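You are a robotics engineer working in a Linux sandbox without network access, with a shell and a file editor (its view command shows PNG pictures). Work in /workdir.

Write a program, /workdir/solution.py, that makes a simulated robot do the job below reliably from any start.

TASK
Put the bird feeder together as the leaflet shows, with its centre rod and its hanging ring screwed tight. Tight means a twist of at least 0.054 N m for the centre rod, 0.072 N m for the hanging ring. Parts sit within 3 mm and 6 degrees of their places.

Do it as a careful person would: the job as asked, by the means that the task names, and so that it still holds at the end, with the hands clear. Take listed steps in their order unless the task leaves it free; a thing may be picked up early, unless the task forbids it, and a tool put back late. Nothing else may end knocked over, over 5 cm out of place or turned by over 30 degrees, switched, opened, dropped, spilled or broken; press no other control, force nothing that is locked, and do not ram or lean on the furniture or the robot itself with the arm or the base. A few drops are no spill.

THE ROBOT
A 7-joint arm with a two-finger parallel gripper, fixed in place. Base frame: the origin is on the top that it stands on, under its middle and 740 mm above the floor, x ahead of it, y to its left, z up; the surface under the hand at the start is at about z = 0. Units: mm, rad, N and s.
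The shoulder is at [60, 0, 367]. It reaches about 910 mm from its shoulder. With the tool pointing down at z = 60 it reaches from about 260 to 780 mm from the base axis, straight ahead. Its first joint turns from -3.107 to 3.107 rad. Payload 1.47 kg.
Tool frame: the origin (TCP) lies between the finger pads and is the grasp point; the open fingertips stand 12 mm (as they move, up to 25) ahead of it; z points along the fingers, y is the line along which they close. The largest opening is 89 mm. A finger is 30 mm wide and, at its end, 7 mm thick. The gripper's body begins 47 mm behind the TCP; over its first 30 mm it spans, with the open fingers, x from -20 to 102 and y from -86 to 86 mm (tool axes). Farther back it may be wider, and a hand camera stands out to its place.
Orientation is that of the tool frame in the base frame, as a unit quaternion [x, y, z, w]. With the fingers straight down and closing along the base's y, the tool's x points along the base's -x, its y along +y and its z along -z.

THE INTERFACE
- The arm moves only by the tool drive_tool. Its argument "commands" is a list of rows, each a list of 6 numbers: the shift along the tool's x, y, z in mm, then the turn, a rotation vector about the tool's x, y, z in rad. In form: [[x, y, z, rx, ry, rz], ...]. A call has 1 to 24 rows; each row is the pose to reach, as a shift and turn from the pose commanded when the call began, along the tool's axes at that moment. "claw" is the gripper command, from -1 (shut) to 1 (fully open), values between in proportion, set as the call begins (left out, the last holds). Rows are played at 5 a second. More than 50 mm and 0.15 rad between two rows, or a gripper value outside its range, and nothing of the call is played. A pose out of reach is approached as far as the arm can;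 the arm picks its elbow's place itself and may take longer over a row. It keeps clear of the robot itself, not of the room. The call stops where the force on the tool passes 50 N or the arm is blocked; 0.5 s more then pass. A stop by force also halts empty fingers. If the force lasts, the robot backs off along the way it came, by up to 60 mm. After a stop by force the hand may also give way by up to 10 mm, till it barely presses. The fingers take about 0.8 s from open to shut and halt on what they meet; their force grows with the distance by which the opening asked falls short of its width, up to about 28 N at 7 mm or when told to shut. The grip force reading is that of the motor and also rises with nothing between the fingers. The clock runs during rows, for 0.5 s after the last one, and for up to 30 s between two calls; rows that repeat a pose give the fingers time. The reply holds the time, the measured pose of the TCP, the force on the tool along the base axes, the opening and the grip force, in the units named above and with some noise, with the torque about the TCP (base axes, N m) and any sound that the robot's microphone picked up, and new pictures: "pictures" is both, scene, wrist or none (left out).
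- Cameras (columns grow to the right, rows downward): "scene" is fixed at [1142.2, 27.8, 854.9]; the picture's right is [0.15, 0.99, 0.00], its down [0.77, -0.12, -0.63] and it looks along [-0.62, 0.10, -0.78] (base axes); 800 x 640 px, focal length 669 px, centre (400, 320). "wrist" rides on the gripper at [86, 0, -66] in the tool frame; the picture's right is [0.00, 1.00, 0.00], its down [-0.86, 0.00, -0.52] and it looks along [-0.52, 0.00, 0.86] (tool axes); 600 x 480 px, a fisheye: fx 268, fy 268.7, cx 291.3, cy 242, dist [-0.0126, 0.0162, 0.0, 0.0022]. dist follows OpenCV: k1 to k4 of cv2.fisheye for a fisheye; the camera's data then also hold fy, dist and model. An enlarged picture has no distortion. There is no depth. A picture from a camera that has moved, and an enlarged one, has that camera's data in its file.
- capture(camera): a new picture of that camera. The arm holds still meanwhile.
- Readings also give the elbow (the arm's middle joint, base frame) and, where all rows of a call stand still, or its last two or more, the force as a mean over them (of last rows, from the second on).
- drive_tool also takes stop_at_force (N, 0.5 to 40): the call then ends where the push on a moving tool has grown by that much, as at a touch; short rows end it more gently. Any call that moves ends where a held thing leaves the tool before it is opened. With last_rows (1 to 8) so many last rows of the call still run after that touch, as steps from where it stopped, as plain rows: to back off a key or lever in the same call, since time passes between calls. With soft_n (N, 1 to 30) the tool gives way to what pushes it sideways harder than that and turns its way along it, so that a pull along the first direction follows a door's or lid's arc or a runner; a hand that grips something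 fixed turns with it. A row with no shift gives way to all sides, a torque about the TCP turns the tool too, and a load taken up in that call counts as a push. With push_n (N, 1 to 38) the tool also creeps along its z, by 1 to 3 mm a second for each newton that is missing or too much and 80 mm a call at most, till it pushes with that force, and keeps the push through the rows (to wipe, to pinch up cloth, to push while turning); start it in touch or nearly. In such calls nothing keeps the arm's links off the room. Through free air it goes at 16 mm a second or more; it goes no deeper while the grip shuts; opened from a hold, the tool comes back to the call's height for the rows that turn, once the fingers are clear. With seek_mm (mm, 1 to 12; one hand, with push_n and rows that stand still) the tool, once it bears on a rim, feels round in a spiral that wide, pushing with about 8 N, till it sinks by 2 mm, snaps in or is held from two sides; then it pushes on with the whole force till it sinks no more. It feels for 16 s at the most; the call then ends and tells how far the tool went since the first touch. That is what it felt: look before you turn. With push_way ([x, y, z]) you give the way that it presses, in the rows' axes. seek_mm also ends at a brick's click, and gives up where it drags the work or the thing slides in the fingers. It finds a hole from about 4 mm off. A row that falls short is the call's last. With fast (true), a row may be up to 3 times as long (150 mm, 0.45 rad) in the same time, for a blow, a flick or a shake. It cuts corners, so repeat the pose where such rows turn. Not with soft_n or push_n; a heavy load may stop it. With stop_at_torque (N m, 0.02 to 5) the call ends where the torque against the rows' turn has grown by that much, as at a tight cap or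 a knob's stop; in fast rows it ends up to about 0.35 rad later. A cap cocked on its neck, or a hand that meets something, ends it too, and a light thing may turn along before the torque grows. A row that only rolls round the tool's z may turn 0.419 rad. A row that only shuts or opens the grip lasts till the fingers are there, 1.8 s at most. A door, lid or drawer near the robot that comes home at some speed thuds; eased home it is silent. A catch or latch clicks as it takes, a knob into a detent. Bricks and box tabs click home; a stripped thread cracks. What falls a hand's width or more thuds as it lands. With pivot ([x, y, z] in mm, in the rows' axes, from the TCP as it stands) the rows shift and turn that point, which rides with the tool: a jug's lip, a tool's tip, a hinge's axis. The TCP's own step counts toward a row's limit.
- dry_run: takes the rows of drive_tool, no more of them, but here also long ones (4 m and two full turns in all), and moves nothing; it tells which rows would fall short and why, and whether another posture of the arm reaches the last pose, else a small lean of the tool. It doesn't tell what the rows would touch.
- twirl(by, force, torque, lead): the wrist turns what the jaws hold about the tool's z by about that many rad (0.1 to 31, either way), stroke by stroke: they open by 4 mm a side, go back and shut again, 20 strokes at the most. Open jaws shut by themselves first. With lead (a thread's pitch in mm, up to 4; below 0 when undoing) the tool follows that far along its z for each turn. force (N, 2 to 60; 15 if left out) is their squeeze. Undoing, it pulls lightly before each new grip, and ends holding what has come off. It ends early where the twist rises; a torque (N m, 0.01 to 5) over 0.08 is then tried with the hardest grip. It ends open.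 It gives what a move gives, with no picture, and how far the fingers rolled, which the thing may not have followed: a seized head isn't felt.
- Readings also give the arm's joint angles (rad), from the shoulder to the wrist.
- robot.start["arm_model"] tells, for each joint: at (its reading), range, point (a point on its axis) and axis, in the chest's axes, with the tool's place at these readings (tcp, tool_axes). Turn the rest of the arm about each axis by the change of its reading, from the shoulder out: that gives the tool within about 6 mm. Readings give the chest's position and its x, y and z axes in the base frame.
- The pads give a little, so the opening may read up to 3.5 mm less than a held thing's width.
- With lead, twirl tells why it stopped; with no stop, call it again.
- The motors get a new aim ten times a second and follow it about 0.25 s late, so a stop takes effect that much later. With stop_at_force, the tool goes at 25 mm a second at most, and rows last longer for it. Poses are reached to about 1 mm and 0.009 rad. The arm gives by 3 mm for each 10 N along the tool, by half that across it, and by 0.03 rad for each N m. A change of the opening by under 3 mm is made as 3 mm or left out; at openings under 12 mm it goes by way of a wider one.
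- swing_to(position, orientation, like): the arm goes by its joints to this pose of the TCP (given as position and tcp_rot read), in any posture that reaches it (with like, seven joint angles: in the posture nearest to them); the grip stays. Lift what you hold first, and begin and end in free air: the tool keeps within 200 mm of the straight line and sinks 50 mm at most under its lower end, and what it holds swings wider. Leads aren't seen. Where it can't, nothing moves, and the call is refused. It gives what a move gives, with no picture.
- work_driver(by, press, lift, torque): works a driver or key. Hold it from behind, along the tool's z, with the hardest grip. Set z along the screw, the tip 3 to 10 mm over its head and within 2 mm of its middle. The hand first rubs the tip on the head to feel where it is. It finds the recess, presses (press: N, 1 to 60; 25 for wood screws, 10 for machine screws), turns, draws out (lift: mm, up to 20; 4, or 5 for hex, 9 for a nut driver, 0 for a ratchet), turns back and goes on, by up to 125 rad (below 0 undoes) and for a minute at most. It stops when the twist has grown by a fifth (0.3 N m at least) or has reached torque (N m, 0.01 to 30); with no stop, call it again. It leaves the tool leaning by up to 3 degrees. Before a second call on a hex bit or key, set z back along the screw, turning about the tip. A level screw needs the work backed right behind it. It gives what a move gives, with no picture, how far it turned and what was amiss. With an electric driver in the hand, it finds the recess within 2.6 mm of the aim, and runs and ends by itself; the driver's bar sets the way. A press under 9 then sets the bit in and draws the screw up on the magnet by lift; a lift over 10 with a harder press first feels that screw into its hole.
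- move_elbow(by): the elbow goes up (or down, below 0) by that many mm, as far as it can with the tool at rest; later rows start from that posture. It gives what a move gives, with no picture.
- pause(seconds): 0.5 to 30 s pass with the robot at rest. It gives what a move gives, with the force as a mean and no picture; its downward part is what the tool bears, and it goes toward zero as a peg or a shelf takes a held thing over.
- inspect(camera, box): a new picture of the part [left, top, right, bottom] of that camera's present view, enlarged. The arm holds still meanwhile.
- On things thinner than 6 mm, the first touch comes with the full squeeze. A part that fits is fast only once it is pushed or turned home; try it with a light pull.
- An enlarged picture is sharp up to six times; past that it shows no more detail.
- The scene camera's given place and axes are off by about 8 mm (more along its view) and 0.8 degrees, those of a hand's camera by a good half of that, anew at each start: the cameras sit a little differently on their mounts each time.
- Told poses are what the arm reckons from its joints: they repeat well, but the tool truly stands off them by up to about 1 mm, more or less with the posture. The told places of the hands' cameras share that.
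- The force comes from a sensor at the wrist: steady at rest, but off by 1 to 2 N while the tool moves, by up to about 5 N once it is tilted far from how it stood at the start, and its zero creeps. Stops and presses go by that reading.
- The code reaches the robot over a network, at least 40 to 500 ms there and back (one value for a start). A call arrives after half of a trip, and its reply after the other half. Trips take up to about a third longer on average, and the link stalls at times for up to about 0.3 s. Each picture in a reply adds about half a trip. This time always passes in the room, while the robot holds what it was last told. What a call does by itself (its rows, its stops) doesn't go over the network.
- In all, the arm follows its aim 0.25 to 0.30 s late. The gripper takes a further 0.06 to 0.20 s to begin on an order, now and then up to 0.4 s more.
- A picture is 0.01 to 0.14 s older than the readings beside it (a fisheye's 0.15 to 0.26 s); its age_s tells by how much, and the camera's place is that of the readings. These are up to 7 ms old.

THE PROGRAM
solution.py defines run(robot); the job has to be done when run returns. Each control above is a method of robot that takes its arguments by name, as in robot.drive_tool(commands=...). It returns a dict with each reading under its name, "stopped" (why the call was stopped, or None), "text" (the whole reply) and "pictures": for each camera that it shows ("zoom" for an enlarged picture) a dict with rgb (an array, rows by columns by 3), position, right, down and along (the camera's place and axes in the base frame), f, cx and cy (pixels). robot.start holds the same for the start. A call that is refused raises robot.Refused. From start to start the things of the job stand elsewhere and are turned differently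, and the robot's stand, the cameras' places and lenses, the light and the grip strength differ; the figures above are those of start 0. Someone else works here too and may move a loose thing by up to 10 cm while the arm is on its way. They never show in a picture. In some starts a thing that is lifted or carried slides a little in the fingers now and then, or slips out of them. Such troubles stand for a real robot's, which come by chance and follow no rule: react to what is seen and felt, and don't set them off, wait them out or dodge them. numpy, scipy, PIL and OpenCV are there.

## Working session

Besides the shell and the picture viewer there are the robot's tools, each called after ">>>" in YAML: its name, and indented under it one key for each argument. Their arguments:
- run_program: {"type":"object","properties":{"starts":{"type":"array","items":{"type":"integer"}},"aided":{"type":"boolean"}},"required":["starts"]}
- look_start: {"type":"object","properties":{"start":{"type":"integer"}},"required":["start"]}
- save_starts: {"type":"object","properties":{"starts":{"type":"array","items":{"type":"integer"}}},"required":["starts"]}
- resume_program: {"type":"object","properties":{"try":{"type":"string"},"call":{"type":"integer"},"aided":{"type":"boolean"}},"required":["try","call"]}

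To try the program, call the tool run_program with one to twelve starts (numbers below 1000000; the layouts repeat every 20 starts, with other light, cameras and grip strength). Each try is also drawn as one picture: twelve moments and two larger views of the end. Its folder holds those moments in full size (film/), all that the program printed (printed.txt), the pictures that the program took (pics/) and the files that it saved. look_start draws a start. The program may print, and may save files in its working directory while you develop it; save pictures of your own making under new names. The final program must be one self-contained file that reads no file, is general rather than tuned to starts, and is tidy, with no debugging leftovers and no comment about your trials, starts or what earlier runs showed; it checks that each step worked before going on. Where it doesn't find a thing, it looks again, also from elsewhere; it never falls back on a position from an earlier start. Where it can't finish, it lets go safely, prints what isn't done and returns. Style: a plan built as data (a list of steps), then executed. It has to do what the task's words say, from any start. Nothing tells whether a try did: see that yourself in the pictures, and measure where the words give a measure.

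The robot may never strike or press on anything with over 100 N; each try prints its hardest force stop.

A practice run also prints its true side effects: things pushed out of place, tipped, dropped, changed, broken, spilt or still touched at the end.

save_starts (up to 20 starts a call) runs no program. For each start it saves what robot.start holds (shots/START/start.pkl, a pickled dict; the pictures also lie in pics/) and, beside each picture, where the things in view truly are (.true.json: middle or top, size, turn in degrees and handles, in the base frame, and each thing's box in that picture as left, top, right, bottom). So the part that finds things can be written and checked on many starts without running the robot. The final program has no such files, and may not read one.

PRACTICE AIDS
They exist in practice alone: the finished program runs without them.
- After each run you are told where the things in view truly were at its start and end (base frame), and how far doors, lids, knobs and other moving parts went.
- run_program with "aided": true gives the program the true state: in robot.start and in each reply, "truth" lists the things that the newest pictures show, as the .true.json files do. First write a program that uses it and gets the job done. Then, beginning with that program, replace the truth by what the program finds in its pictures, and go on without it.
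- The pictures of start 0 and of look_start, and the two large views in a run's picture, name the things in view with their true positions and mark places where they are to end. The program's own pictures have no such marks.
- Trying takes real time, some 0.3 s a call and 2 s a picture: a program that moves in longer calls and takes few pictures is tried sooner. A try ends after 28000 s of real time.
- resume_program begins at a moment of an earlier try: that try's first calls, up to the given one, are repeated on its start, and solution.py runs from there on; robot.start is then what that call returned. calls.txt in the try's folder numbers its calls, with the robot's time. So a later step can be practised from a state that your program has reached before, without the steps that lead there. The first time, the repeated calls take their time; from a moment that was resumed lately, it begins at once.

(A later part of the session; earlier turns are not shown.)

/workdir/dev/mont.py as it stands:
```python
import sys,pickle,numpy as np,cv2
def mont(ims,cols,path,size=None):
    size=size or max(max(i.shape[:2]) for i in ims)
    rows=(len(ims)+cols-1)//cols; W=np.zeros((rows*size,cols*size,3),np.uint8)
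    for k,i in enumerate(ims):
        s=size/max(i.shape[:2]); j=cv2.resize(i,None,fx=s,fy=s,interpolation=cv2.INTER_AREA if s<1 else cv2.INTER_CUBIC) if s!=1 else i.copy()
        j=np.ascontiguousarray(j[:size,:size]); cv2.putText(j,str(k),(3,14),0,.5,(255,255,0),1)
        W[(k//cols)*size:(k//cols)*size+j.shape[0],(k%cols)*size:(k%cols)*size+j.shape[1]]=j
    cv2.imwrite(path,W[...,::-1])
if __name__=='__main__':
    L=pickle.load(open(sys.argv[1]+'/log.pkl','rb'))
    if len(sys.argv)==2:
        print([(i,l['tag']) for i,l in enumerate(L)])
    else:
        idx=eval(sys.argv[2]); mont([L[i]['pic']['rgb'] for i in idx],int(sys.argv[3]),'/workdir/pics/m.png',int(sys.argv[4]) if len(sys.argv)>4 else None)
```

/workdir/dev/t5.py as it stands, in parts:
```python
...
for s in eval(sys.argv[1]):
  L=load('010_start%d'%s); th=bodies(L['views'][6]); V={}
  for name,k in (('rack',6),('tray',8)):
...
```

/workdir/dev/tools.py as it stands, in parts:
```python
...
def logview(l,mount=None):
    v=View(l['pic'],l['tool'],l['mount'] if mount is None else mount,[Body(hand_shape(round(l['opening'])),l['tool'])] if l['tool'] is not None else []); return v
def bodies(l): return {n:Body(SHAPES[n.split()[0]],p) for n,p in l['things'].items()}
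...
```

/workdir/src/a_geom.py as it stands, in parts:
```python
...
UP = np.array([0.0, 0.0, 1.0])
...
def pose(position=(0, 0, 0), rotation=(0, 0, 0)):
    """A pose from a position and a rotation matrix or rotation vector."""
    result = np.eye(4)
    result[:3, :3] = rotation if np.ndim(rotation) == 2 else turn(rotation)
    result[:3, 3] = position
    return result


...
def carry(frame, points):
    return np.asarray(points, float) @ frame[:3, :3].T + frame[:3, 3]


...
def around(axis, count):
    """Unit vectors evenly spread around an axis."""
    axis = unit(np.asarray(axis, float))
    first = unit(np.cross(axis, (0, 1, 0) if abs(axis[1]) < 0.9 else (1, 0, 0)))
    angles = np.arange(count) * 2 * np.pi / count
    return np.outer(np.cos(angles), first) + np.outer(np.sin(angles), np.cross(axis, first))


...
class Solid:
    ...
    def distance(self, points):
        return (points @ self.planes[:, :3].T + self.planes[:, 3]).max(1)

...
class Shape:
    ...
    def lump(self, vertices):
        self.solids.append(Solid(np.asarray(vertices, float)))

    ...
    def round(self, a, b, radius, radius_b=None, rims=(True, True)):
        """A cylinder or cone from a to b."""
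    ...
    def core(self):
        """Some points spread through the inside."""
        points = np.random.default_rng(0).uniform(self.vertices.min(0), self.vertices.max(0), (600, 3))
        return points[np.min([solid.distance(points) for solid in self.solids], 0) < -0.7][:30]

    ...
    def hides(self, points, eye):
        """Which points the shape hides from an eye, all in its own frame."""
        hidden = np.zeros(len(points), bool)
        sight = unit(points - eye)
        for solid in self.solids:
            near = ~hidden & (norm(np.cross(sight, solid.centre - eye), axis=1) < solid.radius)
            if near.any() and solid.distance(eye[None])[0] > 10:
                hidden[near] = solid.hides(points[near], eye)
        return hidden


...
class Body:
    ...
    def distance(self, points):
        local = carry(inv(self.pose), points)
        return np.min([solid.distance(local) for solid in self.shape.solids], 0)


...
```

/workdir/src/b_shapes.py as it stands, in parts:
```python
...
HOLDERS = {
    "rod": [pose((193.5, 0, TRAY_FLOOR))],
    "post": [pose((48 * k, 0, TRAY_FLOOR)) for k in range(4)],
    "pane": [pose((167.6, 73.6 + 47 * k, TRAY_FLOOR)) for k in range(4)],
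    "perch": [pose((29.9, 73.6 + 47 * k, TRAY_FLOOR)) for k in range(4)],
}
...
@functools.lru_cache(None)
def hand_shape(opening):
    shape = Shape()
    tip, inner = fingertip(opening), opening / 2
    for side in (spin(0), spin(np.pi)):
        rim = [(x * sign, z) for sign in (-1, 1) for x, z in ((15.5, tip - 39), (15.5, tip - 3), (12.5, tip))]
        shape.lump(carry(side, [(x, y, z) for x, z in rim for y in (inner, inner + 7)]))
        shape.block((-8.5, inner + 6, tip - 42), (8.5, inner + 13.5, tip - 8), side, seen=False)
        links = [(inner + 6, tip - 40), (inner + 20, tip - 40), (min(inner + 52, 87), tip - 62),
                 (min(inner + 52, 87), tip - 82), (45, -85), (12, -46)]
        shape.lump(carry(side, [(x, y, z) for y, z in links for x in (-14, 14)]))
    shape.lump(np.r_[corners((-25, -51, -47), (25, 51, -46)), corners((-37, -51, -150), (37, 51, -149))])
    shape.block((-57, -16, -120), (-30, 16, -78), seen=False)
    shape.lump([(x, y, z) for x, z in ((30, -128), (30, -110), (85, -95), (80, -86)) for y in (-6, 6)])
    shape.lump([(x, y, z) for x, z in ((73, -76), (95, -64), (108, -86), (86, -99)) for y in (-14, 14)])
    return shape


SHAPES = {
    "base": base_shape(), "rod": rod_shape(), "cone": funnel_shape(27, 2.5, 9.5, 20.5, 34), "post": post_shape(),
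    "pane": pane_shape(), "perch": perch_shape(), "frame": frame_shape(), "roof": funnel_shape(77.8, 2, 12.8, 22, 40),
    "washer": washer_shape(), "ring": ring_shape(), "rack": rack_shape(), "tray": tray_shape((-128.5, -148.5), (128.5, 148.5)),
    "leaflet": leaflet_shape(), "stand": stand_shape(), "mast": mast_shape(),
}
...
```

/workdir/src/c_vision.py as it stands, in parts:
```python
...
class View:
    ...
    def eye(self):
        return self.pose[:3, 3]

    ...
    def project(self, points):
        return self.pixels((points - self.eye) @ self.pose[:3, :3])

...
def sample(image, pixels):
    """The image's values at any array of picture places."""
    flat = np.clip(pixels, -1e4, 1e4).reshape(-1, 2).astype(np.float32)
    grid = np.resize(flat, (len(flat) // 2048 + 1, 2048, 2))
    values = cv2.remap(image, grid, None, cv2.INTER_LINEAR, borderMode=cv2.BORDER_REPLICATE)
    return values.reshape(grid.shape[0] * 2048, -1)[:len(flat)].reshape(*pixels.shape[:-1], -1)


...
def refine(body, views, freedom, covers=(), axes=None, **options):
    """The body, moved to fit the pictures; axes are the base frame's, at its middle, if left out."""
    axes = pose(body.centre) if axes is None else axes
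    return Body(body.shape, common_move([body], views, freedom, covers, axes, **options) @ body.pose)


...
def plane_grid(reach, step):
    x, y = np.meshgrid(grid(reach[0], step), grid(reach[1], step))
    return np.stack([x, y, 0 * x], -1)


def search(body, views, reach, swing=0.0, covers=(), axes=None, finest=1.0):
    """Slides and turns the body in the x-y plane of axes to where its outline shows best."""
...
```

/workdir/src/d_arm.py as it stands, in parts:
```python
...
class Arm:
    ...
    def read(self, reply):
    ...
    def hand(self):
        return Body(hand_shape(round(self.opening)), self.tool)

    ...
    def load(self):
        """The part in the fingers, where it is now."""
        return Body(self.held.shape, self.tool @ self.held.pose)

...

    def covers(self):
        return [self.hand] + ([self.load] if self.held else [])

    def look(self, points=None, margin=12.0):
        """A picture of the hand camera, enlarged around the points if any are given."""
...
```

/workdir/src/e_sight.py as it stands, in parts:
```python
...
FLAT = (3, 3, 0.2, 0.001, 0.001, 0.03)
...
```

View /workdir/pics/m.png

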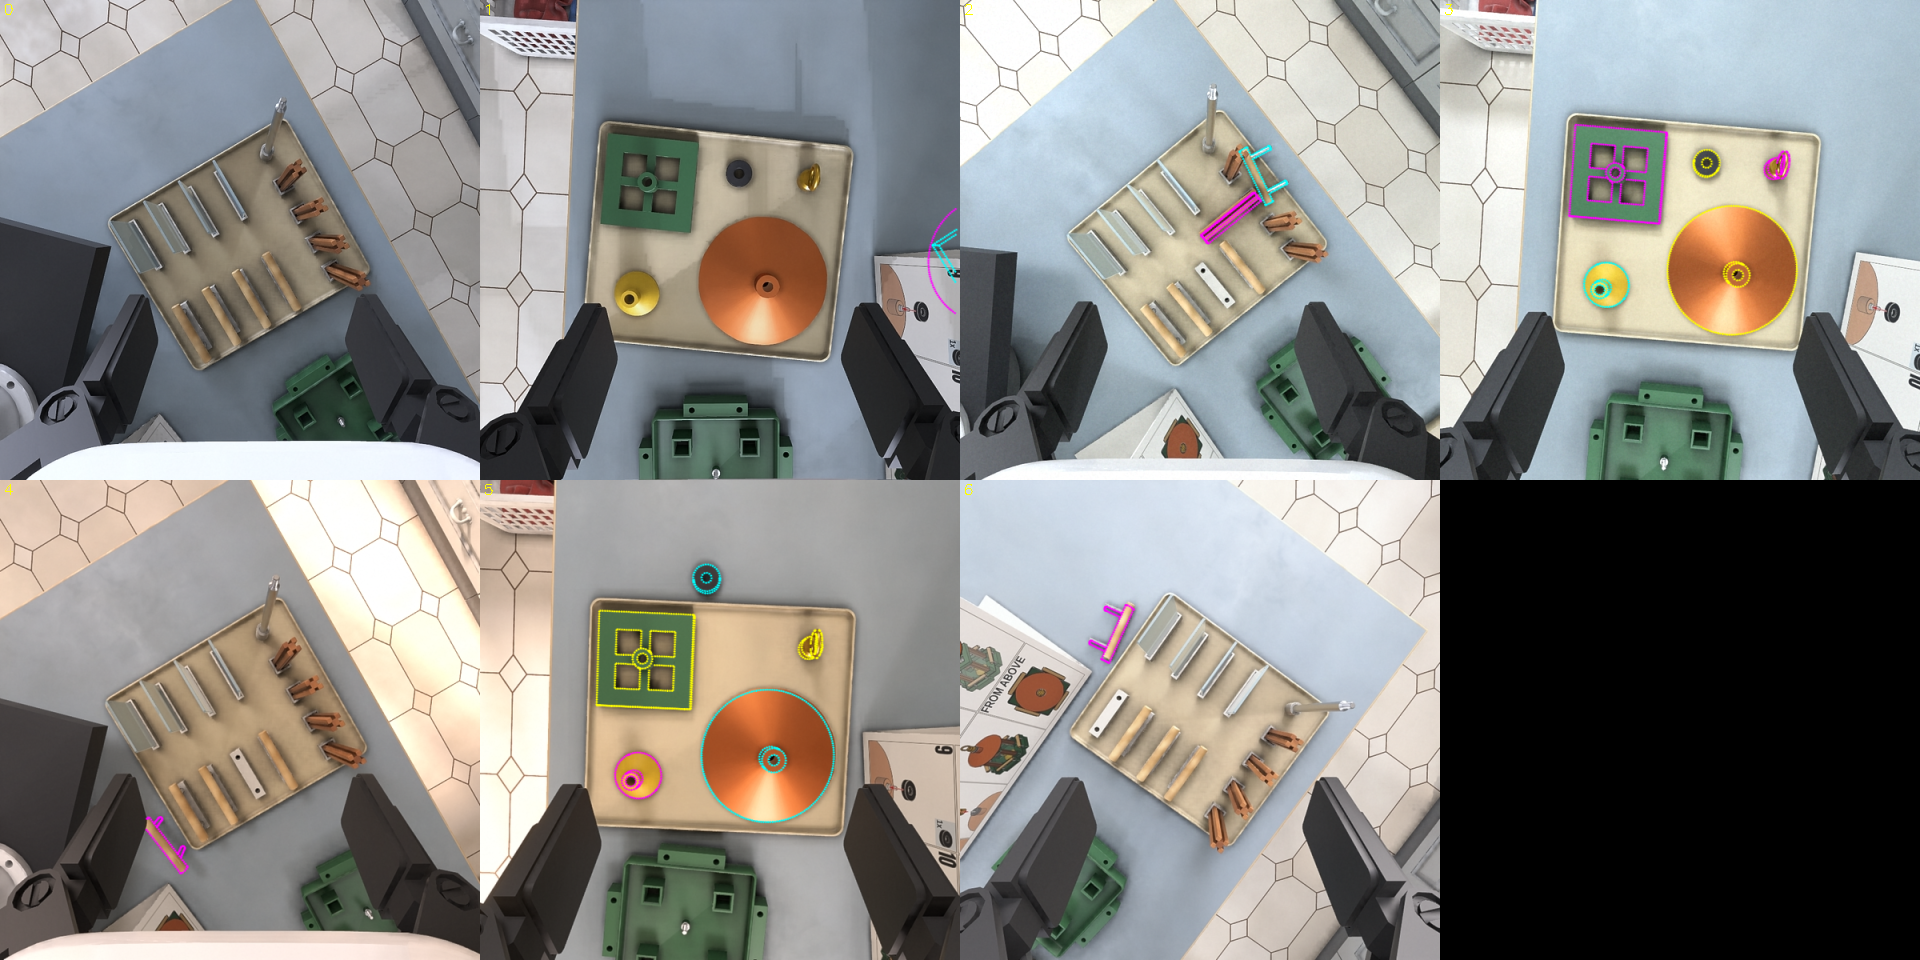

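```bash
cd /workdir; python3 - <<'E'
p='src/a_geom.py'; s=open(p).read()
s=s.replace(" and solid.distance(eye[None])[0] > 10:",":")
open(p,'w').write(s)
p='src/b_shapes.py'; s=open(p).read()
s=s.replace("def hand_shape(opening):","def hand_shape(opening, camera=True):")
s=s.replace("    shape.lump([(x, y, z) for x, z in ((30, -128)","    if camera:\n        shape.lump([(x, y, z) for x, z in ((30, -128)")
s=s.replace("    shape.lump([(x, y, z) for x, z in ((73, -76)","        shape.lump([(x, y, z) for x, z in ((73, -76)")
open(p,'w').write(s)
p='src/d_arm.py'; s=open(p).read()
s=s.replace("        return Body(hand_shape(round(self.opening)), self.tool)","        return Body(hand_shape(round(self.opening), camera=False), self.tool)")
s=s.replace('''    def covers(self):
        return [self.hand] + ([self.load] if self.held else [])

''','')
open(p,'w').write(s)
p='dev/tools.py'; s=open(p).read()
s=s.replace("hand_shape(round(l['opening']))","hand_shape(round(l['opening']),False)")
open(p,'w').write(s)
E
cat > dev/t6.py <<'E'
from tools import *
def col(v,P):
    logs=np.log(cv2.GaussianBlur(v.rgb.astype(np.float32),(0,0),1.)+6); g=logs[...,1:2]; c=np.concatenate([logs[...,[0,2]]-g,g-np.percentile(g,65)],-1)
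    return sample(c,v.project(P))
for s in (0,1,4,5):
  L=load('010_start%d'%s); th=bodies(L['views'][6]); T={t['name']:t for l in L['views'] for t in l['truth'] or []}
  for k in range(2,len(L['views'])):
    v=logview(L['views'][k],L['mount']); out={}
    name='rack' if k in(6,7) else 'tray' if k>7 else 'base'
    b=refine(search(th[name],[v],30,.08),[v],FLAT)
    ref=np.median(col(v,carry(b.pose,plane_grid((110,130),6).reshape(-1,3)*(1,1,1)+(b.shape.centre*(1,1,0)+(0,0,4)))),0) if name!='base' else np.median(col(v,b.centre+125*around(UP,60)),0)
    out['ref']=ref
    if name=='base': out['base']=np.median(col(v,carry(b.pose,b.shape.core)),0)
    if name=='rack':
      for kind,hs in HOLDERS.items():
        c=col(v,np.vstack([carry(b.pose@h,SHAPES[kind].core[SHAPES[kind].core[:,2]>28]) for h in hs])); out[kind]=np.r_[np.median(c,0)-ref*(1,1,0),np.subtract(*np.percentile(c,(84,16),axis=0))/2]
    if name=='tray':
      for kind,p in dict(frame=(-61,-83),roof=(41,61),cone=(71,-88),washer=(-84,19),ring=(-84,101.5)).items():
        c=col(v,carry(b.pose@pose((*p,4)),SHAPES[kind].core)); out[kind]=np.r_[np.median(c,0)-ref*(1,1,0),np.subtract(*np.percentile(c,(84,16),axis=0))/2]
    print(s,k,' '.join(f'{a}{x}' for a,x in out.items()).replace('  ',' '))
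E
cd dev; python3 t6.py
```

```text
0 2 ref[-0.08 0.08 -0.01] base[-0.41 -0.26 -0.62]
0 3 ref[-0.08 0.08 0.07] base[-0.41 -0.27 -0.4 ]
0 4 ref[-0.08 0.08 0.05] base[-0.41 -0.26 -0.45]
0 5 ref[-0.08 0.08 0.02] base[-0.44 -0.28 -0.45]
0 6 ref[ 0.07 -0.15 -0.25] rod[-0.  0.02 -0.41 0.04 0.08 0.06] post[ 0.28 -0.15 -0.66 0.04 0.03 0.19] pane[-0.13 0.16 -0.22 0.04 0.06 0.11] perch[ 0.11 -0.14 -0.18 0.02 0.03 0.15]
0 7 ref[ 0.07 -0.14 -0.09] rod[ 0.  0.  -0.23 0.04 0.08 0.04] post[ 0.26 -0.14 -0.48 0.03 0.03 0.19] pane[-0.12 0.13 -0.06 0.03 0.05 0.12] perch[ 0.1 -0.14 -0.04 0.02 0.04 0.15]
0 8 ref[ 0.07 -0.2 -0.19] frame[-0.47 -0.07 -0.49 0.25 0.06 0.26] roof[ 0.52 -0.34 -0.49 0.07 0.08 0.32] cone[ 0.12 -0.72 -0.12 0.08 0.19 0.66] washer[-0.08 0.28 -1.02 0.01 0.02 0.09] ring[ 0.19 -0.79 -0.48 0.05 0.18 0.24]
0 9 ref[ 0.07 -0.21 -0.2 ] frame[-0.46 -0.06 -0.51 0.24 0.06 0.24] roof[ 0.52 -0.33 -0.5  0.07 0.08 0.32] cone[ 0.12 -0.7 -0.17 0.08 0.22 0.58] washer[-0.07 0.28 -1.04 0.01 0.02 0.09] ring[ 0.19 -0.76 -0.5  0.06 0.24 0.22]
1 2 ref[-0.1  0.06 0.01] base[-0.45 -0.3 -0.52]
1 3 ref[-0.1  0.06 0.06] base[-0.42 -0.28 -0.43]
1 4 ref[-0.1  0.06 0.06] base[-0.44 -0.28 -0.62]
1 5 ref[-0.1  0.06 0.03] base[-0.39 -0.25 -0.35]
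1 6 ref[ 0.05 -0.16 -0.15] rod[ 0.01 -0.  -0.33 0.05 0.09 0.12] post[ 0.28 -0.16 -0.57 0.06 0.04 0.18] pane[-0.12 0.12 -0.04 0.03 0.05 0.11] perch[ 0.1 -0.12 -0.06 0.08 0.14 0.15]
1 7 ref[ 0.05 -0.15 -0.1 ] rod[ 0.01 -0.  -0.28 0.05 0.08 0.13] post[ 0.27 -0.17 -0.5  0.05 0.03 0.19] pane[-0.11 0.12 0.02 0.03 0.04 0.1 ] perch[ 0.08 -0.12 -0.  0.07 0.13 0.16]
1 8 ref[ 0.04 -0.21 -0.16] frame[-0.44 -0.06 -0.4  0.23 0.06 0.13] roof[ 0.52 -0.36 -0.65 0.08 0.08 0.3 ] cone[ 0.09 -0.73 -0.01 0.03 0.2  0.16] washer[-0.06 0.25 -1.02 0.02 0.04 0.06] ring[ 0.17 -0.6 -0.41 0.07 0.31 0.22]
1 9 ref[ 0.04 -0.22 -0.18] frame[-0.42 -0.04 -0.44 0.23 0.06 0.14] roof[ 0.51 -0.35 -0.69 0.1  0.06 0.32] cone[ 0.08 -0.77 -0.07 0.04 0.19 0.15] washer[-0.07 0.25 -1.04 0.02 0.05 0.05] ring[ 0.16 -0.56 -0.43 0.07 0.31 0.2 ]
4 2 ref[ 0.  -0.01 -0.02] base[-0.34 -0.37 -0.64]
4 3 ref[ 0.  -0.01 0.11] base[-0.32 -0.36 -0.44]
4 4 ref[ 0.  -0.  0.09] base[-0.31 -0.34 -0.6 ]
4 5 ref[ 0.  -0.01 0.03] base[-0.33 -0.36 -0.4 ]
4 6 ref[ 0.15 -0.24 -0.19] rod[-0.01 0.02 -0.39 0.04 0.08 0.09] post[ 0.29 -0.15 -0.69 0.04 0.04 0.18] pane[-0.11 0.14 -0.15 0.04 0.06 0.14] perch[ 0.1 -0.14 -0.13 0.09 0.15 0.16]
4 7 ref[ 0.15 -0.24 -0.13] rod[-0.  0.01 -0.34 0.04 0.08 0.13] post[ 0.28 -0.15 -0.62 0.03 0.03 0.19] pane[-0.11 0.13 -0.1  0.04 0.06 0.13] perch[ 0.1 -0.14 -0.08 0.08 0.14 0.19]
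4 8 ref[ 0.15 -0.26 -0.12] frame[-0.46 -0.1 -0.43 0.22 0.07 0.18] roof[ 0.53 -0.4 -0.6  0.08 0.06 0.34] cone[ 0.12 -0.8 -0.05 0.05 0.19 0.45] washer[-0.01 0.05 0.16 0.  0.  0.01] ring[ 0.2 -0.82 -0.5  0.06 0.24 0.22]
4 9 ref[ 0.15 -0.3 -0.19] frame[-0.44 -0.05 -0.52 0.21 0.06 0.19] roof[ 0.54 -0.37 -0.69 0.04 0.04 0.38] cone[ 0.13 -0.79 -0.11 0.04 0.18 0.39] washer[-0.  0.08 0.09 0.  0.  0.01] ring[ 0.2 -0.82 -0.53 0.06 0.24 0.21]
5 2 ref[-0.05 0.06 0.05] base[-0.29 -0.21 -0.45]
5 3 ref[-0.05 0.06 0.12] base[-0.34 -0.26 -0.41]
5 4 ref[-0.05 0.06 0.03] base[-0.36 -0.28 -0.44]
5 5 ref[-0.05 0.06 0.04] base[-0.42 -0.31 -0.45]
5 6 ref[ 0.09 -0.15 -0.16] rod[-0.01 0.02 -0.31 0.04 0.08 0.1 ] post[ 0.28 -0.18 -0.63 0.03 0.03 0.2 ] pane[-0.1  0.14 -0.09 0.03 0.05 0.12] perch[ 0.07 -0.12 -0.09 0.07 0.11 0.11]
5 7 ref[ 0.09 -0.15 -0.13] rod[ 0.  0.  -0.28 0.04 0.07 0.09] post[ 0.27 -0.17 -0.52 0.03 0.04 0.15] pane[-0.11 0.11 -0.07 0.03 0.05 0.11] perch[ 0.06 -0.12 -0.09 0.06 0.09 0.09]
```

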